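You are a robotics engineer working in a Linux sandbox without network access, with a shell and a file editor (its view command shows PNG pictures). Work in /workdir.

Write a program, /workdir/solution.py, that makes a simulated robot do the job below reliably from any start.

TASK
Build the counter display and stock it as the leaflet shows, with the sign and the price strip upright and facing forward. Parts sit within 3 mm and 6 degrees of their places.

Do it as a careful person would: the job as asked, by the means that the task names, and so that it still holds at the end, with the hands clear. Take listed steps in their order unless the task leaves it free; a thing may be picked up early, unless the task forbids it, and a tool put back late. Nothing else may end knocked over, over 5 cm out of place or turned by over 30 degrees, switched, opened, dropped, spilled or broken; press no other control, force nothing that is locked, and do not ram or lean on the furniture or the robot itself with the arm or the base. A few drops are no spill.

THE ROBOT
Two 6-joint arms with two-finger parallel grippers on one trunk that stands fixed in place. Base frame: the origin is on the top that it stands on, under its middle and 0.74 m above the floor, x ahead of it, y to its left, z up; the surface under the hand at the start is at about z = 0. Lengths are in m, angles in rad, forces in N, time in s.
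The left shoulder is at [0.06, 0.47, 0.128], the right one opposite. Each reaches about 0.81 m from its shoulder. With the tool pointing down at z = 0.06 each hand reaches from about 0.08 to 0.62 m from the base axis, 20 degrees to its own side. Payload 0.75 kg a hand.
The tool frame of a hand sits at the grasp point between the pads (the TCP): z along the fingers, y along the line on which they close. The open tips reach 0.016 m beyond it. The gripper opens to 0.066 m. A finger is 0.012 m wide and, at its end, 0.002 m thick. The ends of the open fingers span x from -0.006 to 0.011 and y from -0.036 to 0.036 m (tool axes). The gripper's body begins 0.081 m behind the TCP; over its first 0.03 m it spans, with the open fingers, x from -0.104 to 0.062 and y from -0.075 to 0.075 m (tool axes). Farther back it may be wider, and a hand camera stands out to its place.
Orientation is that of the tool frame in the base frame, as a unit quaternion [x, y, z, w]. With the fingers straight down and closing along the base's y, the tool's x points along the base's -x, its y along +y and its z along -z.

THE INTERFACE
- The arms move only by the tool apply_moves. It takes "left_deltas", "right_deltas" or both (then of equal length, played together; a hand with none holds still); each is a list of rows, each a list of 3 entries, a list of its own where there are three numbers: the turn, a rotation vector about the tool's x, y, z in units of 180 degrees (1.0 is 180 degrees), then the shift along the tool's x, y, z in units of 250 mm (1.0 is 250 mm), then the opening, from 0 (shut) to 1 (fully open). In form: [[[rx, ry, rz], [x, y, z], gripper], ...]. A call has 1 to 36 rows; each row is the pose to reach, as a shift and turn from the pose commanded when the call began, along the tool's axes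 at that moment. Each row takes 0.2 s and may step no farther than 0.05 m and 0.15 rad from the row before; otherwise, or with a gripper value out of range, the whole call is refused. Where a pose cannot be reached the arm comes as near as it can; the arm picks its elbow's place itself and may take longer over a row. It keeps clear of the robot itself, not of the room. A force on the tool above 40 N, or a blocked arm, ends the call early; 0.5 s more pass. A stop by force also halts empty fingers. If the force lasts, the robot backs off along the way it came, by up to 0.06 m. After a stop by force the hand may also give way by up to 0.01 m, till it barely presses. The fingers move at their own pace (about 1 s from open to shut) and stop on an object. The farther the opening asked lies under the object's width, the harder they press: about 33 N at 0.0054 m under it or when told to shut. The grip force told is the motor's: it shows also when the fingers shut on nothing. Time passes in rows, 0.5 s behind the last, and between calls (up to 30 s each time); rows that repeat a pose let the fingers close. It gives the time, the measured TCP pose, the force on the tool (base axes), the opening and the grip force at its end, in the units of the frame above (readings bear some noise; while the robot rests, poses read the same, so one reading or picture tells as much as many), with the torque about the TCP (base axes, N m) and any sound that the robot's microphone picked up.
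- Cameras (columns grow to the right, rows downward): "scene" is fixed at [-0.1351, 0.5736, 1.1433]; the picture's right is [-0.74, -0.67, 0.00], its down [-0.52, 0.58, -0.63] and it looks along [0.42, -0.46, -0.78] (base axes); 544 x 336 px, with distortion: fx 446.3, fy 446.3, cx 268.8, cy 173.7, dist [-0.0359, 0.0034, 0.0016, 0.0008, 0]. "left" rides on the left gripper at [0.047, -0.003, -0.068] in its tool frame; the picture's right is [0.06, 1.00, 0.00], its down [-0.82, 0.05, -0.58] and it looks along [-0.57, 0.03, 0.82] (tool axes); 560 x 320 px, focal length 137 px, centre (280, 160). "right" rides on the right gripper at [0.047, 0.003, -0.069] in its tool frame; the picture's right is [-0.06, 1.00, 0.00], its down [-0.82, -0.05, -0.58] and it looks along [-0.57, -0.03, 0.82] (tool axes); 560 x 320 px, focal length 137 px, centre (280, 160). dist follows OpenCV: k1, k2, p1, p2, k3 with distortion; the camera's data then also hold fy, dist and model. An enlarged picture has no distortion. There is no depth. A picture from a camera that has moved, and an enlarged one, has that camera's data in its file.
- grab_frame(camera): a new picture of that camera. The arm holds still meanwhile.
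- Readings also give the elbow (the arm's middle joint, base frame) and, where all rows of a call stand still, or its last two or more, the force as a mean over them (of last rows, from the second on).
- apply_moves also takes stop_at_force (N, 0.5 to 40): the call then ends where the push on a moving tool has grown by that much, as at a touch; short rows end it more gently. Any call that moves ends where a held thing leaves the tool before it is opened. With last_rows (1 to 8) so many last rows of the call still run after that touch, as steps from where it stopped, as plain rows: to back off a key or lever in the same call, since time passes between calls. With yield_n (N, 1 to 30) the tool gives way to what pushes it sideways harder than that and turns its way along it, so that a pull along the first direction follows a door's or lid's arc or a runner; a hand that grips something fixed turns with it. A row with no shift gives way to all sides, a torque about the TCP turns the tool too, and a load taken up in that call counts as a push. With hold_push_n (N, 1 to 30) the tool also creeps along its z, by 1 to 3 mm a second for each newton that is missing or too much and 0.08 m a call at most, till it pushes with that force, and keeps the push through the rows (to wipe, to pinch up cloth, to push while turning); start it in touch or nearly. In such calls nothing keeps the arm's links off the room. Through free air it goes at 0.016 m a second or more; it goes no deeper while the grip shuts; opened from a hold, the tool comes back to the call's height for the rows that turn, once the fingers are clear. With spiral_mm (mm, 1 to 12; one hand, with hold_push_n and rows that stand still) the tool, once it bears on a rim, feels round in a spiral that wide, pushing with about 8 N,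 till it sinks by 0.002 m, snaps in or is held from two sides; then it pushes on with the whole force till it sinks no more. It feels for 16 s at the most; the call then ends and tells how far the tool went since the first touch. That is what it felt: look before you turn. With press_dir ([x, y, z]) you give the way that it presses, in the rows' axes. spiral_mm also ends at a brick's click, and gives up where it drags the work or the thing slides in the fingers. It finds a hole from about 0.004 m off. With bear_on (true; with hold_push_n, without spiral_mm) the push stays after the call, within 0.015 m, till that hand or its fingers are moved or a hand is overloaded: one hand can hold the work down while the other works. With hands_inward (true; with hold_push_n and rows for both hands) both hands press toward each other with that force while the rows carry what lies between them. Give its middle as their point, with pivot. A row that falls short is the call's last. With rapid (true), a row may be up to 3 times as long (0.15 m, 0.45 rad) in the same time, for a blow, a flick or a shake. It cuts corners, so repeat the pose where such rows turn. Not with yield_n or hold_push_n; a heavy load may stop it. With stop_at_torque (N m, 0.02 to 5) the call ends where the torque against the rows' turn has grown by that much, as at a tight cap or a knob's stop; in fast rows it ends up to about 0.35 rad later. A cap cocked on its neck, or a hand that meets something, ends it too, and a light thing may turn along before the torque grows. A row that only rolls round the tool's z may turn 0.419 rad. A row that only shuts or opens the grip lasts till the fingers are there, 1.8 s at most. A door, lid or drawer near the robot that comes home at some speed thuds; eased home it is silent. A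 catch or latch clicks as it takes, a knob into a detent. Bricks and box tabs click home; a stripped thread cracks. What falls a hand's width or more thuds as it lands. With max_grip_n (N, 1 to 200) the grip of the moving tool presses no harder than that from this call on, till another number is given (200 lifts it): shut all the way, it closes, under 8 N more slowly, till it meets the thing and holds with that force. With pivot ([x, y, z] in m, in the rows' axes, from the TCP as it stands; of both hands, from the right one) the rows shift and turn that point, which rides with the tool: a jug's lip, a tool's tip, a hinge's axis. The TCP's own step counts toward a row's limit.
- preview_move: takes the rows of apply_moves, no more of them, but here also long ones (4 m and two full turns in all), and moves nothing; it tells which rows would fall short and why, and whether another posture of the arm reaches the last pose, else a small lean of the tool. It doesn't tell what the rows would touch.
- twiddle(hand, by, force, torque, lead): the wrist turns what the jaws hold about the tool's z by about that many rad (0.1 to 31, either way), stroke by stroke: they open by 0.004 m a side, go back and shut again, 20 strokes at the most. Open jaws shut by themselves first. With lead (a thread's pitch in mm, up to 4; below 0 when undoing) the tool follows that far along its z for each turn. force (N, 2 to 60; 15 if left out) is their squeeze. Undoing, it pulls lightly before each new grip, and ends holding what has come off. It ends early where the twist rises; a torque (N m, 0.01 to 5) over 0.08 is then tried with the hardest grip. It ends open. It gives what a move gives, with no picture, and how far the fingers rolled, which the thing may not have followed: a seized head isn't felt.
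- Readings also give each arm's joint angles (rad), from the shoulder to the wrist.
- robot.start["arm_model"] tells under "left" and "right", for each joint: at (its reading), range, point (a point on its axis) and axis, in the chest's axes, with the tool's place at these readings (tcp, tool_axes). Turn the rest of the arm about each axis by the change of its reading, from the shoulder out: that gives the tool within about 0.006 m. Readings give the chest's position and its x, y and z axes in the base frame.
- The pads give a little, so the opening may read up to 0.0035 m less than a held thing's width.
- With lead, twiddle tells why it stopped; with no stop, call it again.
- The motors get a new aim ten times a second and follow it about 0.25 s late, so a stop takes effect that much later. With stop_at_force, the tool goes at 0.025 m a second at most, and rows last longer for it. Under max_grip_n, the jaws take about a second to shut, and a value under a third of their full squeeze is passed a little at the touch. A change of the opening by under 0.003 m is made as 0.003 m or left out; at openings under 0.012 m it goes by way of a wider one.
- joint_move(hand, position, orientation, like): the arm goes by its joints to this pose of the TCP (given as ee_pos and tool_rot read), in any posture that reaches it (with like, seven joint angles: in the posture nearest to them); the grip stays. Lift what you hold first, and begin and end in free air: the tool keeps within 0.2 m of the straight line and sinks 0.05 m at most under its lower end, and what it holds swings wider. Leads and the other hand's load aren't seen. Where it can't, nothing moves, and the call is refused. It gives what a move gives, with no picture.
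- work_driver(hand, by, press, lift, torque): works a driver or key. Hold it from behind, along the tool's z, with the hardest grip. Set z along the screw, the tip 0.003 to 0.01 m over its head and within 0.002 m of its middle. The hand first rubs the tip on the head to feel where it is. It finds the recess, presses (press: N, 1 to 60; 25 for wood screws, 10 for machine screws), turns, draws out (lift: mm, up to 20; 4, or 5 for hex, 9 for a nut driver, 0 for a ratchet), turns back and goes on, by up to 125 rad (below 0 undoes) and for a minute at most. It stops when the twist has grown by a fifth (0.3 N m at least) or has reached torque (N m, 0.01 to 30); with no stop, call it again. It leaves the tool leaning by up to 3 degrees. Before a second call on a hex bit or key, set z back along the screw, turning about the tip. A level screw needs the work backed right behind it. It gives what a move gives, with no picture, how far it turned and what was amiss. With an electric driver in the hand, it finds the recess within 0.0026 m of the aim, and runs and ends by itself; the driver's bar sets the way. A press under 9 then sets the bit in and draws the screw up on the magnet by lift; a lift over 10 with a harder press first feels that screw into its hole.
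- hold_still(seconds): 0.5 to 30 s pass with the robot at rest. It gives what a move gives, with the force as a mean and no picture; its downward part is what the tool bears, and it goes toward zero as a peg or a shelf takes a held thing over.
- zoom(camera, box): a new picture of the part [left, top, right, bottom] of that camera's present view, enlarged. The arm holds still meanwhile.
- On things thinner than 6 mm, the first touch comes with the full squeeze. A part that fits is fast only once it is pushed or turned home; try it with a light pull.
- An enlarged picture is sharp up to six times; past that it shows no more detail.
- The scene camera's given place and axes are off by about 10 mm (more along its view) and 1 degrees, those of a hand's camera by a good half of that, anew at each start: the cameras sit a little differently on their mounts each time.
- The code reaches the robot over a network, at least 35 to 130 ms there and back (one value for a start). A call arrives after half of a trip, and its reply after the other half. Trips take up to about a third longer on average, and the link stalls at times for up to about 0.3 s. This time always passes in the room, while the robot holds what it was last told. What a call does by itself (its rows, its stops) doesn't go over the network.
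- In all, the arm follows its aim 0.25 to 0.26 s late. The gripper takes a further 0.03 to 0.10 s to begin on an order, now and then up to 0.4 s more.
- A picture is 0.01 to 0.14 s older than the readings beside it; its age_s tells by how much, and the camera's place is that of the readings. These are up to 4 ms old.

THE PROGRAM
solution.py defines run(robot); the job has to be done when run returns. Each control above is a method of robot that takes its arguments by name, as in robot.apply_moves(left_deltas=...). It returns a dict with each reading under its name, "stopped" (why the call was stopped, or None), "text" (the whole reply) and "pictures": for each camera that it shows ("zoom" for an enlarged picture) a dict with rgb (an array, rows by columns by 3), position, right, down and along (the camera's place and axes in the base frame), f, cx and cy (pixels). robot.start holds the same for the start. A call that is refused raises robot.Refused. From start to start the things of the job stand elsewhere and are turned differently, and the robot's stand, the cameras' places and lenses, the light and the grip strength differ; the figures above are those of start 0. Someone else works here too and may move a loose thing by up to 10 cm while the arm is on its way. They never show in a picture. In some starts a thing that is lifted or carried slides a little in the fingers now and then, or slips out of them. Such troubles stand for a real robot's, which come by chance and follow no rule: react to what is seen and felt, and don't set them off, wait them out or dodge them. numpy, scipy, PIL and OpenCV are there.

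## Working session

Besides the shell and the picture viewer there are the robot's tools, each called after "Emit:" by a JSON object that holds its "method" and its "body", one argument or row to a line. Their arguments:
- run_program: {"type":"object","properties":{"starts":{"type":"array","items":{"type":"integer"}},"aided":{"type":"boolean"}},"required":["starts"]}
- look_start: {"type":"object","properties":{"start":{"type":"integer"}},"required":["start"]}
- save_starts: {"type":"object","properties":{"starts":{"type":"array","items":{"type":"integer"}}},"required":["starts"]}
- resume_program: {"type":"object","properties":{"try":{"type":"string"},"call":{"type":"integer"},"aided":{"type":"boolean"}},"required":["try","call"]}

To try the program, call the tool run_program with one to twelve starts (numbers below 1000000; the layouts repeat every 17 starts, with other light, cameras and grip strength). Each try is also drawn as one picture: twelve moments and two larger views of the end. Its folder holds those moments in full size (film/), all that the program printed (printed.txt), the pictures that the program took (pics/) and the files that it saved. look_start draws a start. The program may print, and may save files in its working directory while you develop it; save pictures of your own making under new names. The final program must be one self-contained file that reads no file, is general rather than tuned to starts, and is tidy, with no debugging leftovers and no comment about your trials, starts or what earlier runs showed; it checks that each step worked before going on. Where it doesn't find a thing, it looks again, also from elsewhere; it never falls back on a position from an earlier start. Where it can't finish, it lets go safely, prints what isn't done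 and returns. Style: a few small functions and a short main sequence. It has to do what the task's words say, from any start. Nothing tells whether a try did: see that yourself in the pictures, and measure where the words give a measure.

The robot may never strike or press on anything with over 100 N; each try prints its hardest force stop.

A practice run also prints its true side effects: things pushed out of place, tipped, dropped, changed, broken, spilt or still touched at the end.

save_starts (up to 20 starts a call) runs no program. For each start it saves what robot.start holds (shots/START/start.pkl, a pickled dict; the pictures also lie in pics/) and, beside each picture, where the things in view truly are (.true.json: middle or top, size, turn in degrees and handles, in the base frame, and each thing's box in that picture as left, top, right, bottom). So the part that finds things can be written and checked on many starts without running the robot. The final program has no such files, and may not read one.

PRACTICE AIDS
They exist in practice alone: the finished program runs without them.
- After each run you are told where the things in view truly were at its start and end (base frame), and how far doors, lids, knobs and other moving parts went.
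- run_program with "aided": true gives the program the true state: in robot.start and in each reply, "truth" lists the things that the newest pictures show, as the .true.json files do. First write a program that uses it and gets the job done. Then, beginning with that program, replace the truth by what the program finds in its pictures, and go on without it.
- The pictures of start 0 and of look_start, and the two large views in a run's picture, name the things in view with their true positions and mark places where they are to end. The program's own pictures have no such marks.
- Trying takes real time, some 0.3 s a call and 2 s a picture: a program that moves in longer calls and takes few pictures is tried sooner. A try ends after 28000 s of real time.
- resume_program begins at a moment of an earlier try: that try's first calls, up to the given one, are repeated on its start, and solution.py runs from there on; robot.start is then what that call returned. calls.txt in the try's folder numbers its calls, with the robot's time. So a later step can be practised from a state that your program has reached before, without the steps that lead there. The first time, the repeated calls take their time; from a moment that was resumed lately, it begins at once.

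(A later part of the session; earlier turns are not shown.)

```bash
cd /workdir; cat src/6_cell.py src/exp_stand.py src/dev.py
```

```text
# ---------------------------------------------------------------- moving about and looking

class Obstacles:
    """What an arm has to keep clear of: the table, bodies, and the balls of the other arm."""

    def __init__(self, bodies, balls=np.array([[0, 0, -1, 0]])):
        solids = [[planes @ inv(body.T) for planes, _, hollow in body.shape.parts if not hollow] for body in bodies]
        parts = sum(solids, [])
        self.planes, self.balls = np.vstack(parts), balls
        self.parts, self.bodies = (np.cumsum([0] + [len(group) for group in groups[:-1]]) for groups in (parts, solids))

    def distances(self, points):
        """From each point to each body."""
        to_parts = np.maximum.reduceat(points @ self.planes[:, :3].T + self.planes[:, 3], self.parts, 1)
        return np.minimum.reduceat(to_parts, self.bodies, 1)

    def gaps(self, balls):
        """The room between the balls and each obstacle."""
        centres = balls[:, :3]
        robot = (cdist(centres, self.balls[:, :3]) - self.balls[:, 3]).min(1) - 0.01
        return (np.c_[self.distances(centres), robot, centres[:, 2]] - balls[:, 3:]).min(0)

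    def gap(self, balls):
        return self.gaps(balls).min()


def strain(q):
    """How awkward a posture is: a nearly straight elbow, or joints near their ends."""
    room = np.minimum(q - LIMITS[0], LIMITS[1] - q) / [0.06, 0.1, 0.1, 0.3, 0.25, 0.3]
    return 4 * max(0, 1.0 - q[2]) ** 2 + np.maximum(0, 1 - room) ** 2 @ [1.5, 0.5, 0.5, 0.5, 0.5, 0.5]


def route(arm, start, goal, clear, roomy):
    """Postures from start to goal with clear ways between them, if any are found: two trees grow toward each other."""
    def link(tree, q):
        nearest = sorted(tree, key=lambda way: len(way) + norm(way[-1] - q))[:4]
        return next((way + [q] for way in nearest if clear(way[-1], q)), None)

    if clear(start, goal):
        return [start, goal]
    trees = [[start]], [[goal]]
    for attempt in range(1000):
        reach = 0.02 + attempt * 3e-4
        between = arm.tool(start + (goal - start) * np.clip(RANDOM.uniform(-0.3, 1.3), 0, 1))
        aside = twist(RANDOM.normal(0, np.repeat([reach / 2, reach * 2], 3)))
        q = arm.joints(raised(between, RANDOM.uniform(0, 4 * reach)) @ aside)
        if roomy(q):
            links = [link(tree, q) for tree in trees]
            if all(links):
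                return links[0] + links[1][-2::-1]
            for tree, way in zip(trees, links):
                tree += [way] * bool(way)


class Cell:
    """The robot and what is known of the table."""

    def __init__(self, robot):
        self.robot, self.arms = robot, [Arm(robot, 'left'), Arm(robot, 'right')]
        self.plinth, self.things = Body(None, PLINTH), parts_of_display()
        self.fixtures, self.unseen = {}, True

    def other(self, arm):
        return self.arms[arm is self.arms[0]]

    def held_by(self, arm):
        return [thing for thing in self.things if thing.parent is arm]

    def bodies(self):
        return [body for body in (self.plinth, *self.things) if body.local is not None]

    def obstacles(self, arm, alone=False, without=None):
        """The other arm counts with room to go up and down, unless it will be out of the way."""
        bodies = [body for body in self.bodies() if body.parent is not arm and body is not without]
        bodies += list(self.fixtures.values()) + [Body(self.plinth.T, UNSEEN)] * self.unseen
        balls = self.other(arm).balls(self.other(arm).q, self.other(arm).width)
        swept = np.vstack([balls + [0, 0, z, 0] for z in (-0.025, 0.035)])
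        return Obstacles(bodies) if alone else Obstacles(bodies, swept)

    def travel(self, arm, T):
        """Takes the tool and what it holds to a pose, by the joints and round what is in the way."""
        if not arm.in_step:
            arm.get_in_step()
        start, goal, obstacles = arm.q, arm.joints(T), self.obstacles(arm)
        load = np.vstack([np.zeros((0, 3))] + [apply(t.local, t.shape.points[::5]) for t in self.held_by(arm)])

        def gaps(q):
            carried = np.c_[apply(arm.tool(q), load), np.zeros(len(load))]
            return obstacles.gaps(np.vstack([arm.balls(q, arm.width), carried]))

        def clear(growth, a, b):
            for q in RANDOM.permutation(arm.swing(a, b, 0.008)[:-1]):
                away = norm(arm.tool(q)[:3, 3] - ends, axis=1, keepdims=True)
                needed = np.minimum((rooms + growth * away).min(0), 0.02)
                if not allowed(q, 0.022 * (away.min() < 0.05)) or (gaps(q) < needed).any():
                    return False
            return True

        ends = np.array([arm.T[:3, 3], T[:3, 3]])
        rooms = np.array([np.minimum(room, max(room.min(), 7 * MM)) for room in (gaps(start), gaps(goal))]) - 1.5 * MM
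        for growth, room in ((0.12, 0.025), (0.03, 0.012)):
            way = route(arm, start, goal, functools.partial(clear, growth), lambda q: allowed(q) and gaps(q).min() > room)
            if way:
                break
        else:
            raise Trouble(f'there is no clear way for the {arm.name} arm')
        arm.follow([q for a, b in zip(way, way[1:]) for q in [a, *arm.swing(a, b)]])
        arm.get_in_step()

    def park(self, arm):
        T = pose((0.27, -0.5 * arm.sign, 0.34 if self.held_by(arm) else 0.24), lean(0, 10))
        if norm(arm.T[:3, 3] - T[:3, 3]) > 0.02:
            self.travel(arm, T)

    def robot_balls(self, arm, q):
        """The robot's parts that can hide something from this arm's camera."""
        other = self.other(arm)
        return np.vstack([hand_balls(arm.tool(q), arm.width)[:2 * len(FINGER)], other.balls(other.q, other.width)])

    def look(self, arm, points=None, camera=None):
        """A picture from the arm's camera, enlarged round the points if there are any."""
        if points is None:
            picture = self.robot.grab_frame(camera=arm.name)['pictures'][arm.name]
        else:
            seen = apply(inv(arm.T @ arm.eye), points)
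            uv = np.clip(FRAME / 2 + arm.focal * seen[:, :2] / np.maximum(seen[:, 2:], 0.01), 0, FRAME)
            half = FRAME / 2 * np.clip(((np.ptp(uv, axis=0) + 14) / FRAME).max(), 1 / 5, 1)
            middle = np.clip((uv.min(0) + uv.max(0)) / 2, half, FRAME - half)
            corners = np.r_[middle - half, middle + half].tolist()
            picture = self.robot.zoom(camera=arm.name, box=corners)['pictures']['zoom']
        arm.q = arm.refined(arm.q, camera_pose(picture) @ inv(arm.mount), 0.012)
        return View(picture, camera or Body(arm.T @ arm.eye), arm.white, self.robot_balls(arm, arm.q))

    def viewpoints(self, arm, targets, distances, tilts, count):
        """Random free poses of the tool whose camera sees a target just beside the fingertips, with their views."""
        obstacles = self.obstacles(arm)
        blank = {'rgb': np.zeros((*FRAME[::-1], 3), np.uint8), 'f': arm.focal, 'cx': FRAME[0] / 2, 'cy': FRAME[1] / 2}
        for target in RANDOM.choice(targets, count):
            R = lean(RANDOM.uniform(0, 360), RANDOM.uniform(*tilts), RANDOM.uniform(-180, 180))
            T = pose(target - R @ (arm.eye[:3, 3] + np.array([-0.15, 0, 0.99]) * RANDOM.uniform(*distances)), R)
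            q = arm.joints(T)
            if allowed(q) and strain(q) < 0.6 and obstacles.gap(arm.balls(q, OPEN)) > 0.022:
                yield T, View(blank, Body(T @ arm.eye), arm.white, self.robot_balls(arm, q))

    def visit(self, arm, choices):
        """Goes to the best of the (score, pose) choices to which there is a way."""
        for _, T in sorted(choices, key=lambda choice: -choice[0])[:4]:
            try:
                return self.travel(arm, T)
            except Trouble as trouble:
                print('visit', trouble)  #dev
                continue
        raise Trouble(f'the {arm.name} arm finds no place to look from')


# ---------------------------------------------------------------- getting to know the table

LOOSE, CAMERA = spread(1, 0.8), spread(1.5, 0.4)
PLINTH_RESTS = resting(PLINTH, range(-39, 40, 3))


def on_table(body):
    """The spread of a body that can slide and turn on the table; a round one is not turned about its own axis."""
    up = body.T[2, :3] ** 2
    return spread(10 - 9.7 * up, 0.1 + 4.9 * up * [1, 1, not getattr(body, 'round', False)])


class Surveyor(Cell):
    """Finds out where the cameras, the fingers and the parts are."""

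    def find_plinth(self):
        """A first idea of where the plinth is, which also tells roughly where the leaflets stand."""
        for arm in self.arms * 4:
            T, score = search(PLINTH, PLINTH_RESTS, [self.look(arm)])[0]
            print('plinth', round(score, 2))  #dev
            if score > 0.3:
                break
            arm.go(raised(arm.T, 0.03) @ pose(turn=rz(0.25 * arm.sign)))
        else:
            raise Trouble('the plinth is not to be seen')
        self.plinth.put(T)
        self.fixtures = {'leaflet': Body(T @ pose((0.13, -0.36, 0)), LEAFLET), 'next': Body(T, NEIGHBOURS),
                         'leaflet end': Body(T @ pose((0.13, -0.27, 0)), LEAFLET),
                         'far leaflet': Body(T @ pose((0.15, 0.63, 0)), LEAFLET),
                         'pole': Body(np.eye(4), POLE, self.arms[0].base),
                         **{arm.name: Body(pose(arm.shoulder * [1, 1, 0]), ARM_BASE, arm.base) for arm in self.arms}}

    def sight_plinth(self, arm):
        """From where the plinth shows, learns where the arm's camera is; gives how far off it was reckoned."""
        view = self.look(arm, self.plinth.points(9) if len(arm.sightings) > 3 else None)
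        reckoned = view.camera.T
        for T in [self.plinth.T] + [T for T, _ in search(PLINTH, PLINTH_RESTS, [view])[:3]]:
            view.camera.put(self.plinth.T @ inv(T) @ reckoned)
            share, covariance = fit([view], {view.camera: spread(15, 4)}, [self.plinth], [self.plinth],
                                    (20, 14, 8, 4, 2, 2))
            print('cal', arm.name, round(share[self.plinth], 2), dev_gap(reckoned, view.camera.T))  #dev
            if share[self.plinth] > 0.72:
                arm.calibrate(view.camera.T, covariance)
                return norm((view.camera.T @ inv(reckoned) @ self.plinth.T - self.plinth.T)[:3, 3])
        return np.inf

    def calibrate(self, arm):
        """Looks at the plinth from many sides, till it shows where it is expected."""
        self.sight_plinth(arm)
        self.park(self.other(arm))
        for _ in range(20):
            choices = []
            for T, view in self.viewpoints(arm, [self.plinth.T[:3, 3] + [0, 0, 0.02]], (0.2, 0.32), (0, 50), 500):
                q, shown = arm.joints(T), view.shows(self.plinth.points(25), [self.plinth]).mean()
                novelty = min([norm((q - seen) * [3, 2, 2, 1, 1, 0.5]) for seen, _, _ in arm.sightings] + [1.5])
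                choices.append((shown ** 3 * novelty - 0.03 * norm(q - arm.q), T))
            self.visit(arm, choices)
            if self.sight_plinth(arm) < 4 * MM and len(arm.sightings) >= 9:
                return
        raise Trouble(f'the {arm.name} camera does not make out the plinth')

    def get_ready(self):
        for arm in self.arms:
            arm.sightings = []
        self.find_plinth()
        for arm in self.arms:
            self.calibrate(arm)

    def scan(self):
        """Pictures from places that together show all of the table."""
        def gain(view):
            near = np.minimum(1, 0.35 / norm(points - view.camera.T[:3, 3], axis=1))
            return view.shows(points, self.bodies()) * near ** 3

        points = TABLE[22:180:11, 30:290:11].reshape(-1, 3) + [0, 0, 0.02]
        seen, views, self.unseen = np.zeros(len(points)), [], True
        for arm, count in zip(self.arms[::-1], (6, 4)):
            self.park(self.other(arm))
            for _ in range(0 if self.held_by(arm) else count):
                places = self.viewpoints(arm, points[points[:, 1] * arm.sign < 0.15], (0.28, 0.42), (0, 30), 500)
                self.visit(arm, [((gain(view) * 0.3 ** seen).sum(), T) for T, view in places])
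                views.append(self.look(arm))
                seen += gain(views[-1])
        self.unseen = False
        return views

    def guesses(self, thing, last, views):
        """Poses at which the thing may be, with scores: where it last was, then where its colours show. Where
        another thing stands is left out."""
        others, core = Obstacles(self.bodies()), thing.shape.points[::9] * 0.9 + thing.shape.centre * 0.1
        twins = [other for other in self.bodies() if other.shape is thing.shape]
        if last is not None and all(norm((twin.T - last)[:3, 3]) > 0.02 for twin in twins):
            yield last, 0.3
        for group in thing.rests:
            yield from [(T, score) for T, score in search(thing.shape, group, views)
                        if score > 0.07 and others.distances(apply(T, core)).min() > 0][:4]

    def match(self, body, T, views):
        """Fits the body from that pose on; gives the share of its edges that the views show."""
        body.put(T)
        return fit(views, {body: on_table(body)}, [body], self.bodies(), (9, 5, 3))[0][body]

    def seek(self, thing, last, views):
        """Puts the thing where its colours and edges show best; tells whether it was found."""
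        best, place = 0, None
        for T, score in self.guesses(thing, last, views):
            share = self.match(thing, T, views) if score * 0.7 > best else 0
            if share: print('   seek', thing.name, round(score, 2), round(share, 2), T[:3, 3].round(3))  #dev
            if share > 0.12 and share * score > best:
                best, place = share * score, thing.T
            if share > 0.6:
                break
        thing.put(place)
        return best > 0

    def survey(self):
        """Finds the plinth, the parts that are not yet in place, the rack and the leaflet."""
        views = self.scan()
        dev_survey(self, views)  #dev
        self.locate(views)
        dev_located(self, views)  #dev

    def locate(self, views):
        loose = [thing for thing in self.things if not thing.done and thing.parent not in self.arms]
        last = {body: body.T for body in self.bodies()}
        if not any(self.match(self.plinth, T, views) > 0.3
                   for T in (self.plinth.T, search(PLINTH, PLINTH_RESTS, views)[0][0])):
            self.plinth.put(last[self.plinth])
            raise Trouble('the plinth is not to be seen')
        for thing in loose:
            thing.put(None)
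        for thing in loose:
            thing.found = self.seek(thing, last.get(thing), views)
        for thing in loose:
            if not thing.found:
                thing.put(last.get(thing))
        found = [thing for thing in loose if thing.found]
        fit(views, {view.camera: CAMERA for view in views} | {thing: on_table(thing) / 3 for thing in found},
            [self.plinth, *found], self.bodies(), (4, 2))
        for shape in (SIDE, SPRAY):
            twins = [thing for thing in found if thing.shape is shape and thing.T[2, 3] < 0.03]
            for thing, T in zip(twins, sorted([twin.T for twin in twins], key=lambda T: 0.3 * T[0, 3] - T[1, 3])):
                thing.put(T)
        if 'rack' not in self.fixtures:
            self.fixtures['rack'] = Body(self.plinth.T @ pose((0, 0.285, 0)), RACK)
        T, score = search(LEAFLET, [pose(turn=self.fixtures['rack'].T[:3, :3])], views)[0]
        if score > 0.2:
            self.fixtures['leaflet'] = self.fixtures['leaflet end'] = Body(T, LEAFLET)


_pick0 = Builder.pick
def exp_pick(self, thing, arm, grasp, turn):
    _pick0(self, thing, arm, grasp, turn)
    if DEV['exp'] and not thing.stands and thing not in DEV.setdefault('tested', []):
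        DEV['tested'].append(thing)
        tilt = 20 * DEG * (1 if grasp.T[2, 0] < 0 else -1)
        for g in (grasp._replace(T=grasp.T @ pose(PINCH) @ pose(turn=ry(tilt)) @ pose(-PINCH)), grasp):
            thing.grasp = g
            try:
                self.straighten(thing); self.fit_held(thing, [self.look(arm, thing.points(5))])
                print('EXP after', dev_gap(inv(g.T), thing.local))
            finally: thing.grasp = grasp
Builder.pick = exp_pick
_run0 = run
def run(robot):
    DEV['exp'] = np.allclose(robot.start['left_ee_pos'][:2], (0.3756, 0.1846), atol=3e-4)
    _run0(robot)


import pickle, builtins, time, traceback
np.set_printoptions(precision=3, suppress=True, linewidth=200)
DEV = dict(shots=0, t0=time.time(), log=None)
def print(*a, **k):
    if DEV['log']: builtins.print('%4d' % (time.time() - DEV['t0']), *a, **k, file=DEV['log'], flush=True)
    if not DEV['log'] or str(a[0]).startswith(('Not', 'Trouble', 'CRASH')): builtins.print(*a, **k)
def dev_gap(A, B):
    x = untwist(inv(A) @ B)
    return '[%.1f %.1f %.1f | %.1f %.1f %.1f]' % (*(x[:3] / MM), *(x[3:] / DEG))
def dev_draw(cell, view, sought, reach=1):
    im = cv2.resize(np.ascontiguousarray(view.rgb[..., ::-1]), None, fx=2, fy=2, interpolation=cv2.INTER_CUBIC)
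    for body in sought:
        index, uv, *_ = view.outline(body, cell.bodies())
        for u in uv: cv2.circle(im, (int(2 * u[0]), int(2 * u[1])), 2, (0, 0, 255), -1)
        _, _, pixels, normal = view.edges(body, cell.bodies(), reach * MM)
        for u in pixels: cv2.circle(im, (int(2 * u[0]), int(2 * u[1])), 1, (0, 255, 0) , -1)
    return im
def dev_views(views):
    return [dict(png=cv2.imencode('.png', v.rgb)[1], f=v.f, c=v.centre, T=v.camera.T, cam=id(v.camera), white=v.white, balls=v.balls) for v in views]
def dev_show(cell, views, sought, tag='fit', **more):
    every = (cell.plinth, *cell.things)
    pickle.dump(dict(views=dev_views(views), poses=[b.T if b.local is not None else None for b in every], sought=[every.index(b) for b in sought],
                     done=[t.done for t in cell.things], fixtures={k: b.T for k, b in cell.fixtures.items()}, **more), open('%03d%s.pkl' % (DEV['shots'], tag), 'wb'))
    print('      #%03d%s' % (DEV['shots'], tag)); DEV['shots'] += 1
def dev_survey(cell, views):
    dev_show(cell, views, [], 'survey', truth=cell.robot.start.get('truth'), base=[a.base.T for a in cell.arms], errors=[a.errors for a in cell.arms])
def dev_located(cell, views):
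    for t in cell.things:
        if not t.done: print('  at', t.name, (apply(inv(cell.plinth.T) @ t.T, t.shape.centre).round(3), 'up %.2f' % t.T[2, 2]) if t.found else 'NOT FOUND')
    print('  leaflet', (inv(cell.plinth.T) @ cell.fixtures['leaflet'].T)[:2, 3].round(3))
def dev_trouble(cell):
    r = cell.robot.grab_frame(camera='scene')
    for t in r.get('truth', ()): print('   truth', t['name'], t['centre'], t['yaw'], t['tilt'], t['foot_top_z'])
def dev_truth(cell, truth):
    names = {'right side': 'stepped side', 'left side': 'stepped side', 'white board': 'white step board', 'green board': 'green step board', 'price strip': 'yellow price strip', 'sign': 'blue header sign', 'spray': 'sealed spray'}
    pool = sorted(truth, key=lambda t: t['centre'][0] if t['name'] == 'stepped side' else 0.3 * t['centre'][0] - t['centre'][1])
    P = [t for t in pool if t['name'] == 'display plinth'][0]
    W = cell.plinth.T @ inv(pose((*P['centre'][:2], 0), rz((P['yaw'] + 90) * DEG)))
    out = {}
    for thing in cell.things:
        name = names.get(thing.name, thing.name.replace(' jar', ' balm jar'))
        t = next((t for t in pool if t['name'] == name), None)
        if t is None: continue
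        pool.remove(t)
        T = pose((*t['centre'][:2], round(t['foot_top_z'][0], 3) if t['foot_top_z'][0] < 0.002 else 0.004), rz((t['yaw'] + 90) * DEG))
        if 'side' in name: T = T @ pose((0.004, 0, 0))
        out[thing] = W @ T
    return out
dev_run = run
def run(robot):
    DEV['log'] = open('log.txt', 'w')
    try: dev_run(robot)
    except Exception: print('CRASH', traceback.format_exc()[-900:])
    finally: pickle.dump(DEV.get('moves'), open('dev.pkl', 'wb'))
```

Emit:
{"method": "run_program", "body": {
  "starts": [1,17,23,26,37,35,51,57,60,66],
  "aided": true
}}

```text
start 1: the program ran to its end; ended at 2001 s after 914 calls; force stops 0; side effects: none; picture: runs/021_start1/film.png
truly, at the start (base frame, m): stepped side middle [0.351, 0.211, 0.076], turned 0.0 degrees; stepped side middle [0.421, 0.211, 0.076], turned 0.0 degrees; blue header sign middle [0.491, 0.215, 0.047], turned -90.0 degrees; yellow price strip middle [0.291, 0.215, 0.022], turned -90.0 degrees; white step board middle [0.235, -0.365, 0.007], turned 113.0 degrees; green step board middle [0.381, -0.353, 0.007], turned -102.0 degrees; red balm jar middle [0.189, -0.093, 0.017], turned -31.0 degrees; sealed spray middle [0.475, -0.444, 0.039], turned 137.0 degrees; orange balm jar middle [0.517, 0.035, 0.017], turned 65.0 degrees; sealed spray middle [0.515, -0.029, 0.039], turned 50.0 degrees; teal balm jar middle [0.518, -0.101, 0.017], turned -139.0 degrees; sealed spray middle [0.487, -0.371, 0.039], turned -63.0 degrees; purple balm jar middle [0.488, -0.239, 0.017], turned -109.0 degrees; sealed spray middle [0.37, -0.515, 0.039], turned -171.0 degrees; display plinth middle [0.366, -0.07, 0.01], turned -90.0 degrees; spindle middle [0.486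, 0.55, 0.048], turned 90.0 degrees
truly, at the end (base frame, m): stepped side middle [0.38, -0.247, 0.02], turned 94.0 degrees; stepped side middle [0.394, -0.168, 0.078], turned -87.0 degrees; blue header sign middle [0.491, 0.215, 0.047], turned -90.0 degrees; yellow price strip middle [0.313, -0.068, 0.024], turned -86.0 degrees; white step board middle [0.235, -0.365, 0.007], turned 113.0 degrees; green step board middle [0.381, -0.353, 0.007], turned -102.0 degrees; red balm jar middle [0.189, -0.093, 0.017], turned -31.0 degrees; sealed spray middle [0.475, -0.444, 0.039], turned 137.0 degrees; orange balm jar middle [0.517, 0.035, 0.017], turned 66.0 degrees; sealed spray middle [0.131, -0.184, 0.039], turned 177.0 degrees; teal balm jar middle [0.175, 0.027, 0.017], turned -50.0 degrees; sealed spray middle [0.487, -0.371, 0.039], turned -63.0 degrees; purple balm jar middle [0.488, -0.239, 0.017], turned -109.0 degrees; sealed spray middle [0.37, -0.515, 0.039], turned -171.0 degrees; green crossbar middle [0.386, 0.58, 0.008], turned -86.0 degrees; spindle middle [0.486, 0.55, 0.048], turned 90.0 degrees
Trouble: the right side or the display is not where it should be
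Trouble: the right side or the display is not where it should be
Trouble: the right side or the display is not where it should be
Trouble: the right side did not stay where it was put
Trouble: the right side does not go in
Trouble: neither arm can take the left side to its place
Trouble: neither arm can take the left side to its place
Trouble: neither arm can take the left side to its place
Trouble: neither arm can take the left side to its place
Trouble: neither arm can take the left side to its place
Trouble: neither arm can take the left side to its place
Not done: the left side is not in its place.
Not done: the white board is not in its place.
Not done: the green board is not in its place.
Not done: the sign is not in its place.
Not done: the spray is not in its place.
Not done: the spray is not in its place.
Not done: the spray is not in its place.
Not done: the spray is not in its place.
Not done: the red jar is not in its place.
Not done: the orange jar is not in its place.
Not done: the teal jar is not in its place.
Not done: the purple jar is not in its place.

start 17: the program ran to its end; ended at 1416 s after 754 calls; force stops 0; side effects: none; picture: runs/021_start17/film.png
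truly, at the start (base frame, m): stepped side middle [0.351, 0.211, 0.076], turned 0.0 degrees; stepped side middle [0.421, 0.211, 0.076], turned 0.0 degrees; blue header sign middle [0.491, 0.215, 0.047], turned -90.0 degrees; yellow price strip middle [0.291, 0.215, 0.022], turned -90.0 degrees; white step board middle [0.275, -0.361, 0.007], turned -90.0 degrees; green step board middle [0.356, -0.357, 0.007], turned -86.0 degrees; red balm jar middle [0.52, -0.027, 0.017], turned -156.0 degrees; sealed spray middle [0.597, -0.049, 0.039], turned 31.0 degrees; orange balm jar middle [0.089, -0.102, 0.017], turned 78.0 degrees; sealed spray middle [0.508, -0.115, 0.039], turned -76.0 degrees; teal balm jar middle [0.452, -0.467, 0.017], turned -98.0 degrees; sealed spray middle [0.461, -0.55, 0.039], turned -166.0 degrees; purple balm jar middle [0.468, -0.284, 0.017], turned -47.0 degrees; sealed spray middle [0.184, -0.191, 0.039], turned -44.0 degrees; display plinth middle [0.366, -0.07, 0.01], turned -90.0 degrees; display leaflet middle [0.647, -0.365, 0.133], turned -89.0 degrees
truly, at the end (base frame, m): stepped side middle [0.38, -0.175, 0.078], turned -90.0 degrees; stepped side middle [0.378, 0.035, 0.078], turned -90.0 degrees; blue header sign middle [0.429, -0.069, 0.153], turned -90.0 degrees; yellow price strip middle [0.303, -0.071, 0.024], turned -90.0 degrees; white step board middle [0.344, -0.07, 0.049], turned 90.0 degrees; green step board middle [0.394, -0.069, 0.089], turned -90.0 degrees; red balm jar middle [0.344, 0.005, 0.064], turned 90.0 degrees; sealed spray middle [0.395, -0.044, 0.126], turned 23.0 degrees; orange balm jar middle [0.345, -0.045, 0.064], turned -83.0 degrees; sealed spray middle [0.395, -0.095, 0.126], turned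 2.0 degrees; teal balm jar middle [0.345, -0.095, 0.064], turned 44.0 degrees; sealed spray middle [0.395, -0.145, 0.126], turned -19.0 degrees; purple balm jar middle [0.345, -0.145, 0.064], turned -70.0 degrees; sealed spray middle [0.395, 0.006, 0.126], turned 85.0 degrees; green crossbar middle [0.386, 0.58, 0.008], turned -86.0 degrees; white plunger middle [0.296, 0.67, 0.018], turned 90.0 degrees

start 23: the program ran to its end; ended at 1547 s after 817 calls; force stops 0; side effects: none; picture: runs/021_start23/film.png
truly, at the start (base frame, m): stepped side middle [0.301, 0.261, 0.076], turned 0.0 degrees; stepped side middle [0.371, 0.261, 0.076], turned 0.0 degrees; blue header sign middle [0.441, 0.265, 0.047], turned -90.0 degrees; yellow price strip middle [0.241, 0.265, 0.022], turned -90.0 degrees; white step board middle [0.217, -0.313, 0.007], turned -84.0 degrees; green step board middle [0.299, -0.329, 0.007], turned -91.0 degrees; red balm jar middle [0.137, -0.053, 0.017], turned 162.0 degrees; orange balm jar middle [0.058, -0.214, 0.017], turned -100.0 degrees; sealed spray middle [0.538, -0.096, 0.039], turned 143.0 degrees; teal balm jar middle [0.435, -0.134, 0.017], turned 154.0 degrees; sealed spray middle [0.356, -0.347, 0.039], turned -4.0 degrees; purple balm jar middle [0.383, -0.248, 0.017], turned -169.0 degrees; sealed spray middle [0.362, -0.437, 0.039], turned 20.0 degrees; display plinth middle [0.316, -0.02, 0.01], turned -90.0 degrees; display leaflet middle [0.593, -0.349, 0.133], turned -91.0 degrees
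truly, at the end (base frame, m): stepped side middle [0.328, -0.124, 0.078], turned -89.0 degrees; stepped side middle [0.326, 0.086, 0.078], turned -89.0 degrees; blue header sign middle [0.377, -0.021, 0.153], turned -90.0 degrees; yellow price strip middle [0.252, -0.02, 0.024], turned -89.0 degrees; white step board middle [0.292, -0.019, 0.049], turned 91.0 degrees; green step board middle [0.342, -0.019, 0.089], turned 91.0 degrees; red balm jar middle [0.292, 0.055, 0.064], turned -111.0 degrees; sealed spray middle [0.341, 0.057, 0.126], turned -27.0 degrees; orange balm jar middle [0.292, 0.007, 0.064], turned 99.0 degrees; sealed spray middle [0.342, 0.007, 0.126], turned -137.0 degrees; teal balm jar middle [0.293, -0.043, 0.064], turned 72.0 degrees; sealed spray middle [0.343, -0.043, 0.126], turned 172.0 degrees; purple balm jar middle [0.293, -0.093, 0.064], turned -132.0 degrees; sealed spray middle [0.343, -0.093, 0.126], turned -172.0 degrees; spindle middle [0.436, 0.6, 0.048], turned 90.0 degrees; green crossbar middle [0.336, 0.63, 0.008], turned -86.0 degrees
Trouble: the green board is not where it was

start 26: the program ran to its end; ended at 1618 s after 837 calls; force stops 0; side effects: none; picture: runs/021_start26/film.png
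truly, at the start (base frame, m): stepped side middle [0.351, 0.261, 0.076], turned 0.0 degrees; stepped side middle [0.421, 0.261, 0.076], turned 0.0 degrees; blue header sign middle [0.491, 0.265, 0.047], turned -90.0 degrees; yellow price strip middle [0.291, 0.265, 0.022], turned -90.0 degrees; white step board middle [0.161, -0.248, 0.007], turned -81.0 degrees; green step board middle [0.349, -0.309, 0.007], turned -88.0 degrees; red balm jar middle [0.431, -0.349, 0.017], turned 49.0 degrees; sealed spray middle [0.235, 0.108, 0.039], turned 70.0 degrees; orange balm jar middle [0.483, -0.084, 0.017], turned -64.0 degrees; sealed spray middle [0.253, -0.195, 0.039], turned -110.0 degrees; teal balm jar middle [0.428, -0.265, 0.017], turned -175.0 degrees; sealed spray middle [0.583, -0.048, 0.039], turned 111.0 degrees; purple balm jar middle [0.495, 0.043, 0.017], turned 90.0 degrees; sealed spray middle [0.495, -0.266, 0.039], turned 52.0 degrees; display plinth middle [0.366, -0.02, 0.01], turned -90.0 degrees
truly, at the end (base frame, m): stepped side middle [0.376, -0.124, 0.078], turned -90.0 degrees; stepped side middle [0.374, 0.086, 0.078], turned -89.0 degrees; blue header sign middle [0.425, -0.019, 0.153], turned -90.0 degrees; yellow price strip middle [0.301, -0.02, 0.024], turned -90.0 degrees; white step board middle [0.338, -0.019, 0.049], turned -90.0 degrees; green step board middle [0.388, -0.019, 0.089], turned -90.0 degrees; red balm jar middle [0.337, 0.057, 0.064], turned -174.0 degrees; sealed spray middle [0.388, 0.055, 0.126], turned 156.0 degrees; orange balm jar middle [0.337, 0.007, 0.064], turned -58.0 degrees; sealed spray middle [0.388, -0.044, 0.126], turned 6.0 degrees; teal balm jar middle [0.338, -0.043, 0.064], turned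 -137.0 degrees; sealed spray middle [0.389, 0.005, 0.126], turned -171.0 degrees; purple balm jar middle [0.338, -0.093, 0.064], turned 85.0 degrees; sealed spray middle [0.388, -0.094, 0.126], turned 98.0 degrees; green crossbar middle [0.386, 0.63, 0.008], turned -86.0 degrees; spindle middle [0.486, 0.6, 0.048], turned 90.0 degrees

start 37: the program ran to its end; ended at 1316 s after 697 calls; force stops 0; side effects: none; picture: runs/021_start37/film.png
truly, at the start (base frame, m): stepped side middle [0.251, 0.361, 0.076], turned 0.0 degrees; stepped side middle [0.321, 0.361, 0.076], turned 0.0 degrees; blue header sign middle [0.391, 0.365, 0.047], turned -90.0 degrees; yellow price strip middle [0.191, 0.365, 0.022], turned -90.0 degrees; white step board middle [0.04, -0.195, 0.007], turned 101.0 degrees; green step board middle [0.256, -0.2, 0.007], turned -88.0 degrees; red balm jar middle [0.389, -0.008, 0.017], turned 35.0 degrees; sealed spray middle [0.396, 0.182, 0.039], turned -56.0 degrees; orange balm jar middle [0.409, 0.061, 0.017], turned 157.0 degrees; sealed spray middle [0.149, -0.137, 0.039], turned 172.0 degrees; teal balm jar middle [0.376, -0.287, 0.017], turned -30.0 degrees; sealed spray middle [0.381, -0.391, 0.039], turned -71.0 degrees; purple balm jar middle [0.249, -0.374, 0.017], turned -151.0 degrees; sealed spray middle [0.171, -0.214, 0.039], turned -34.0 degrees; display plinth middle [0.266, 0.08, 0.01], turned -90.0 degrees; display leaflet middle [0.533, -0.223, 0.133], turned -90.0 degrees
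truly, at the end (base frame, m): stepped side middle [0.278, -0.025, 0.078], turned -90.0 degrees; stepped side middle [0.278, 0.185, 0.078], turned -90.0 degrees; blue header sign middle [0.327, 0.08, 0.153], turned -90.0 degrees; yellow price strip middle [0.202, 0.08, 0.024], turned -90.0 degrees; white step board middle [0.243, 0.079, 0.049], turned 90.0 degrees; green step board middle [0.293, 0.08, 0.089], turned -90.0 degrees; red balm jar middle [0.243, 0.154, 0.064], turned -33.0 degrees; sealed spray middle [0.293, 0.154, 0.126], turned 87.0 degrees; orange balm jar middle [0.243, 0.104, 0.064], turned -37.0 degrees; sealed spray middle [0.294, 0.105, 0.126], turned 36.0 degrees; teal balm jar middle [0.243, 0.054, 0.064], turned 124.0 degrees; sealed spray middle [0.294, 0.004, 0.126], turned 53.0 degrees; purple balm jar middle [0.243, 0.004, 0.064], turned 60.0 degrees; sealed spray middle [0.294, 0.055, 0.126], turned -170.0 degrees; blue coupling middle [0.261, -0.612, 0.008], turned 90.0 degrees; spindle middle [0.386, 0.7, 0.048], turned 90.0 degrees

start 35: the program ran to its end; ended at 1517 s after 806 calls; force stops 0; side effects: none; picture: runs/021_start35/film.png
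truly, at the start (base frame, m): stepped side middle [0.351, 0.211, 0.076], turned 0.0 degrees; stepped side middle [0.421, 0.211, 0.076], turned 0.0 degrees; blue header sign middle [0.491, 0.215, 0.047], turned -90.0 degrees; yellow price strip middle [0.291, 0.215, 0.022], turned -90.0 degrees; white step board middle [0.235, -0.365, 0.007], turned 113.0 degrees; green step board middle [0.381, -0.353, 0.007], turned -102.0 degrees; red balm jar middle [0.189, -0.093, 0.017], turned -31.0 degrees; sealed spray middle [0.475, -0.444, 0.039], turned 137.0 degrees; orange balm jar middle [0.517, 0.035, 0.017], turned 65.0 degrees; sealed spray middle [0.515, -0.029, 0.039], turned 50.0 degrees; teal balm jar middle [0.518, -0.101, 0.017], turned -139.0 degrees; sealed spray middle [0.487, -0.371, 0.039], turned -63.0 degrees; purple balm jar middle [0.488, -0.239, 0.017], turned -109.0 degrees; sealed spray middle [0.37, -0.515, 0.039], turned -171.0 degrees; display plinth middle [0.366, -0.07, 0.01], turned -90.0 degrees; display leaflet middle [0.645, -0.356, 0.133], turned -92.0 degrees
truly, at the end (base frame, m): stepped side middle [0.374, -0.177, 0.078], turned -91.0 degrees; stepped side middle [0.375, 0.033, 0.078], turned -91.0 degrees; blue header sign middle [0.424, -0.073, 0.153], turned -90.0 degrees; yellow price strip middle [0.3, -0.071, 0.024], turned -91.0 degrees; white step board middle [0.337, -0.072, 0.049], turned -90.0 degrees; green step board middle [0.388, -0.072, 0.089], turned -90.0 degrees; red balm jar middle [0.338, 0.003, 0.064], turned 72.0 degrees; sealed spray middle [0.386, -0.097, 0.126], turned -91.0 degrees; orange balm jar middle [0.338, -0.048, 0.064], turned 149.0 degrees; sealed spray middle [0.387, 0.003, 0.126], turned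 -35.0 degrees; teal balm jar middle [0.336, -0.097, 0.064], turned -137.0 degrees; sealed spray middle [0.387, -0.048, 0.126], turned 59.0 degrees; purple balm jar middle [0.337, -0.146, 0.064], turned -137.0 degrees; sealed spray middle [0.386, -0.148, 0.126], turned 41.0 degrees; spindle middle [0.486, 0.55, 0.048], turned 90.0 degrees; green crossbar middle [0.386, 0.58, 0.008], turned -86.0 degrees
Trouble: the right arm was stopped: stopped in row 1 (right hand): the arm was blocked; the commanded pose is now the measured one

start 51: the program ran to its end; ended at 1660 s after 869 calls; force stops 0; side effects: none; picture: runs/021_start51/film.png
truly, at the start (base frame, m): stepped side middle [0.351, 0.211, 0.076], turned 0.0 degrees; stepped side middle [0.421, 0.211, 0.076], turned 0.0 degrees; blue header sign middle [0.491, 0.215, 0.047], turned -90.0 degrees; yellow price strip middle [0.291, 0.215, 0.022], turned -90.0 degrees; white step board middle [0.275, -0.361, 0.007], turned -90.0 degrees; green step board middle [0.356, -0.357, 0.007], turned -86.0 degrees; red balm jar middle [0.52, -0.027, 0.017], turned -156.0 degrees; sealed spray middle [0.597, -0.049, 0.039], turned 31.0 degrees; orange balm jar middle [0.089, -0.102, 0.017], turned 78.0 degrees; sealed spray middle [0.508, -0.115, 0.039], turned -76.0 degrees; teal balm jar middle [0.452, -0.467, 0.017], turned -98.0 degrees; sealed spray middle [0.461, -0.55, 0.039], turned -166.0 degrees; purple balm jar middle [0.468, -0.284, 0.017], turned -47.0 degrees; sealed spray middle [0.184, -0.191, 0.039], turned -44.0 degrees; display plinth middle [0.366, -0.07, 0.01], turned -90.0 degrees; display leaflet middle [0.647, -0.365, 0.133], turned -89.0 degrees
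truly, at the end (base frame, m): stepped side middle [0.382, -0.173, 0.078], turned -90.0 degrees; stepped side middle [0.381, 0.037, 0.078], turned -90.0 degrees; blue header sign middle [0.431, -0.068, 0.153], turned -90.0 degrees; yellow price strip middle [0.306, -0.07, 0.024], turned -90.0 degrees; white step board middle [0.346, -0.067, 0.049], turned 90.0 degrees; green step board middle [0.396, -0.067, 0.089], turned 90.0 degrees; red balm jar middle [0.346, 0.008, 0.064], turned 121.0 degrees; sealed spray middle [0.397, -0.092, 0.126], turned -132.0 degrees; orange balm jar middle [0.346, -0.041, 0.064], turned -84.0 degrees; sealed spray middle [0.395, 0.007, 0.126], turned 86.0 degrees; teal balm jar middle [0.347, -0.092, 0.064], turned 39.0 degrees; sealed spray middle [0.397, -0.142, 0.126], turned -18.0 degrees; purple balm jar middle [0.348, -0.142, 0.064], turned -70.0 degrees; sealed spray middle [0.397, -0.042, 0.126], turned 104.0 degrees; green crossbar middle [0.386, 0.58, 0.008], turned -86.0 degrees; spindle middle [0.486, 0.55, 0.048], turned 90.0 degrees
Trouble: the green board is not where it was

start 57: the program ran to its end; ended at 1162 s after 480 calls; force stops 0; side effects: none; picture: runs/021_start57/film.png
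truly, at the start (base frame, m): stepped side middle [0.301, 0.261, 0.076], turned 0.0 degrees; stepped side middle [0.371, 0.261, 0.076], turned 0.0 degrees; blue header sign middle [0.441, 0.265, 0.047], turned -90.0 degrees; yellow price strip middle [0.241, 0.265, 0.022], turned -90.0 degrees; white step board middle [0.217, -0.313, 0.007], turned -84.0 degrees; green step board middle [0.299, -0.329, 0.007], turned -91.0 degrees; red balm jar middle [0.137, -0.053, 0.017], turned 162.0 degrees; sealed spray middle [0.465, 0.024, 0.039], turned -104.0 degrees; orange balm jar middle [0.058, -0.214, 0.017], turned -100.0 degrees; sealed spray middle [0.538, -0.096, 0.039], turned 143.0 degrees; teal balm jar middle [0.435, -0.134, 0.017], turned 154.0 degrees; sealed spray middle [0.356, -0.347, 0.039], turned -4.0 degrees; purple balm jar middle [0.383, -0.248, 0.017], turned -169.0 degrees; sealed spray middle [0.362, -0.437, 0.039], turned 20.0 degrees; display plinth middle [0.316, -0.02, 0.01], turned -90.0 degrees; display leaflet middle [0.593, -0.349, 0.133], turned -91.0 degrees
truly, at the end (base frame, m): stepped side middle [0.327, 0.085, 0.078], turned -90.0 degrees; stepped side middle [0.371, 0.261, 0.076], turned 0.0 degrees; blue header sign middle [0.441, 0.265, 0.047], turned -90.0 degrees; yellow price strip middle [0.252, -0.019, 0.024], turned -90.0 degrees; white step board middle [0.217, -0.313, 0.007], turned -84.0 degrees; green step board middle [0.299, -0.329, 0.007], turned -91.0 degrees; red balm jar middle [0.137, -0.053, 0.017], turned 162.0 degrees; sealed spray middle [0.465, 0.024, 0.039], turned -104.0 degrees; orange balm jar middle [0.058, -0.214, 0.017], turned -100.0 degrees; sealed spray middle [0.123, -0.302, 0.039],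 turned -32.0 degrees; teal balm jar middle [0.435, -0.134, 0.017], turned 154.0 degrees; sealed spray middle [0.356, -0.347, 0.039], turned -4.0 degrees; purple balm jar middle [0.383, -0.248, 0.017], turned -169.0 degrees; sealed spray middle [0.362, -0.437, 0.039], turned 20.0 degrees; spindle middle [0.436, 0.6, 0.048], turned 90.0 degrees; green crossbar middle [0.336, 0.63, 0.008], turned -86.0 degrees
Trouble: there is no clear way for the right arm
Trouble: neither arm can take the right side to its place
Trouble: neither arm can take the right side to its place
Trouble: neither arm can take the right side to its place
Trouble: neither arm can take the right side to its place
Trouble: neither arm can take the right side to its place
Not done: the right side is not in its place.
Not done: the white board is not in its place.
Not done: the green board is not in its place.
Not done: the sign is not in its place.
Not done: the spray is not in its place.
Not done: the spray is not in its place.
Not done: the spray is not in its place.
Not done: the spray is not in its place.
Not done: the red jar is not in its place.
Not done: the orange jar is not in its place.
Not done: the teal jar is not in its place.
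Not done: the purple jar is not in its place.

start 60: the program ran to its end; ended at 1609 s after 863 calls; force stops 0; side effects: none; picture: runs/021_start60/film.png
truly, at the start (base frame, m): stepped side middle [0.351, 0.261, 0.076], turned 0.0 degrees; stepped side middle [0.421, 0.261, 0.076], turned 0.0 degrees; blue header sign middle [0.491, 0.265, 0.047], turned -90.0 degrees; yellow price strip middle [0.291, 0.265, 0.022], turned -90.0 degrees; white step board middle [0.161, -0.248, 0.007], turned -81.0 degrees; green step board middle [0.349, -0.309, 0.007], turned -88.0 degrees; red balm jar middle [0.431, -0.349, 0.017], turned 49.0 degrees; sealed spray middle [0.235, 0.108, 0.039], turned 70.0 degrees; orange balm jar middle [0.483, -0.084, 0.017], turned -64.0 degrees; sealed spray middle [0.253, -0.195, 0.039], turned -111.0 degrees; teal balm jar middle [0.428, -0.265, 0.017], turned -175.0 degrees; sealed spray middle [0.583, -0.048, 0.039], turned 110.0 degrees; purple balm jar middle [0.495, 0.043, 0.017], turned 90.0 degrees; sealed spray middle [0.495, -0.266, 0.039], turned 52.0 degrees; display plinth middle [0.366, -0.02, 0.01], turned -90.0 degrees; display leaflet middle [0.637, -0.32, 0.133], turned -90.0 degrees
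truly, at the end (base frame, m): stepped side middle [0.378, -0.126, 0.078], turned -89.0 degrees; stepped side middle [0.374, 0.084, 0.078], turned -89.0 degrees; blue header sign middle [0.426, -0.022, 0.153], turned -89.0 degrees; yellow price strip middle [0.301, -0.022, 0.024], turned -89.0 degrees; white step board middle [0.34, -0.021, 0.049], turned -89.0 degrees; green step board middle [0.389, -0.021, 0.089], turned -89.0 degrees; red balm jar middle [0.339, 0.055, 0.064], turned -116.0 degrees; sealed spray middle [0.388, 0.053, 0.126], turned 153.0 degrees; orange balm jar middle [0.34, 0.005, 0.064], turned 172.0 degrees; sealed spray middle [0.39, -0.046, 0.126], turned 10.0 degrees; teal balm jar middle [0.341, -0.045, 0.064], turned -134.0 degrees; sealed spray middle [0.389, 0.003, 0.126], turned -158.0 degrees; purple balm jar middle [0.341, -0.095, 0.064], turned 151.0 degrees; sealed spray middle [0.391, -0.096, 0.126], turned 103.0 degrees; spindle middle [0.486, 0.6, 0.048], turned 90.0 degrees; green crossbar middle [0.386, 0.63, 0.008], turned -86.0 degrees
Trouble: the red jar is not where it was

start 66: the program ran to its end; ended at 1478 s after 788 calls; force stops 0; side effects: none; picture: runs/021_start66/film.png
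truly, at the start (base frame, m): stepped side middle [0.301, 0.261, 0.076], turned 0.0 degrees; stepped side middle [0.371, 0.261, 0.076], turned 0.0 degrees; blue header sign middle [0.441, 0.265, 0.047], turned -90.0 degrees; yellow price strip middle [0.241, 0.265, 0.022], turned -90.0 degrees; white step board middle [0.23, -0.302, 0.007], turned -94.0 degrees; green step board middle [0.316, -0.3, 0.007], turned -88.0 degrees; red balm jar middle [0.404, -0.267, 0.017], turned 18.0 degrees; sealed spray middle [0.487, 0.031, 0.039], turned -160.0 degrees; orange balm jar middle [0.415, -0.409, 0.017], turned -11.0 degrees; sealed spray middle [0.153, -0.259, 0.039], turned -73.0 degrees; teal balm jar middle [0.361, -0.478, 0.017], turned -117.0 degrees; sealed spray middle [0.389, -0.352, 0.039], turned -2.0 degrees; purple balm jar middle [0.089, -0.207, 0.017], turned 134.0 degrees; sealed spray middle [0.438, -0.118, 0.039], turned 137.0 degrees; display plinth middle [0.316, -0.02, 0.01], turned -90.0 degrees; display leaflet middle [0.587, -0.32, 0.133], turned -90.0 degrees
truly, at the end (base frame, m): stepped side middle [0.329, -0.122, 0.078], turned -89.0 degrees; stepped side middle [0.327, 0.088, 0.078], turned -89.0 degrees; blue header sign middle [0.378, -0.019, 0.153], turned -89.0 degrees; yellow price strip middle [0.253, -0.018, 0.024], turned -89.0 degrees; white step board middle [0.293, -0.017, 0.049], turned 91.0 degrees; green step board middle [0.343, -0.017, 0.089], turned 91.0 degrees; red balm jar middle [0.293, 0.059, 0.064], turned 158.0 degrees; sealed spray middle [0.343, 0.058, 0.126], turned -99.0 degrees; orange balm jar middle [0.293, 0.009, 0.064], turned 119.0 degrees; sealed spray middle [0.344, -0.041, 0.126], turned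 137.0 degrees; teal balm jar middle [0.294, -0.041, 0.064], turned 33.0 degrees; sealed spray middle [0.344, -0.091, 0.126], turned 149.0 degrees; purple balm jar middle [0.294, -0.091, 0.064], turned -26.0 degrees; sealed spray middle [0.344, 0.008, 0.126], turned 67.0 degrees; spindle middle [0.436, 0.6, 0.048], turned 90.0 degrees; green crossbar middle [0.336, 0.63, 0.008], turned -86.0 degrees
```

```bash
cd /workdir; cat lg.sh; ./lg.sh 021_start1 "==|stand|stood|EXP|Trouble|held|grip|left|heights|peck" 90 200
```

```text
#!/bin/bash
# lg.sh run_start pattern-from [n] [width]
grep -v '#0\|#1\|seek\|  at \|truth\|  off\|^ *[0-9]* cal\|held [1-9]' runs/$1/log.txt | sed 's/right side/R/g; s/left side/L/g; s/white board/W/g; s/green board/G/g; s/price strip/strip/g; s/plinth/P/g' | grep -A${3:-30} -m1 -- "$2" | cut -c1-${4:-170}
```

```bash
cd /workdir; ./lg.sh 021_start57 "==|stand|stood|EXP|Trouble|held|grip|left|visit|  at|review" 120 200
```

```text
(no output)
```

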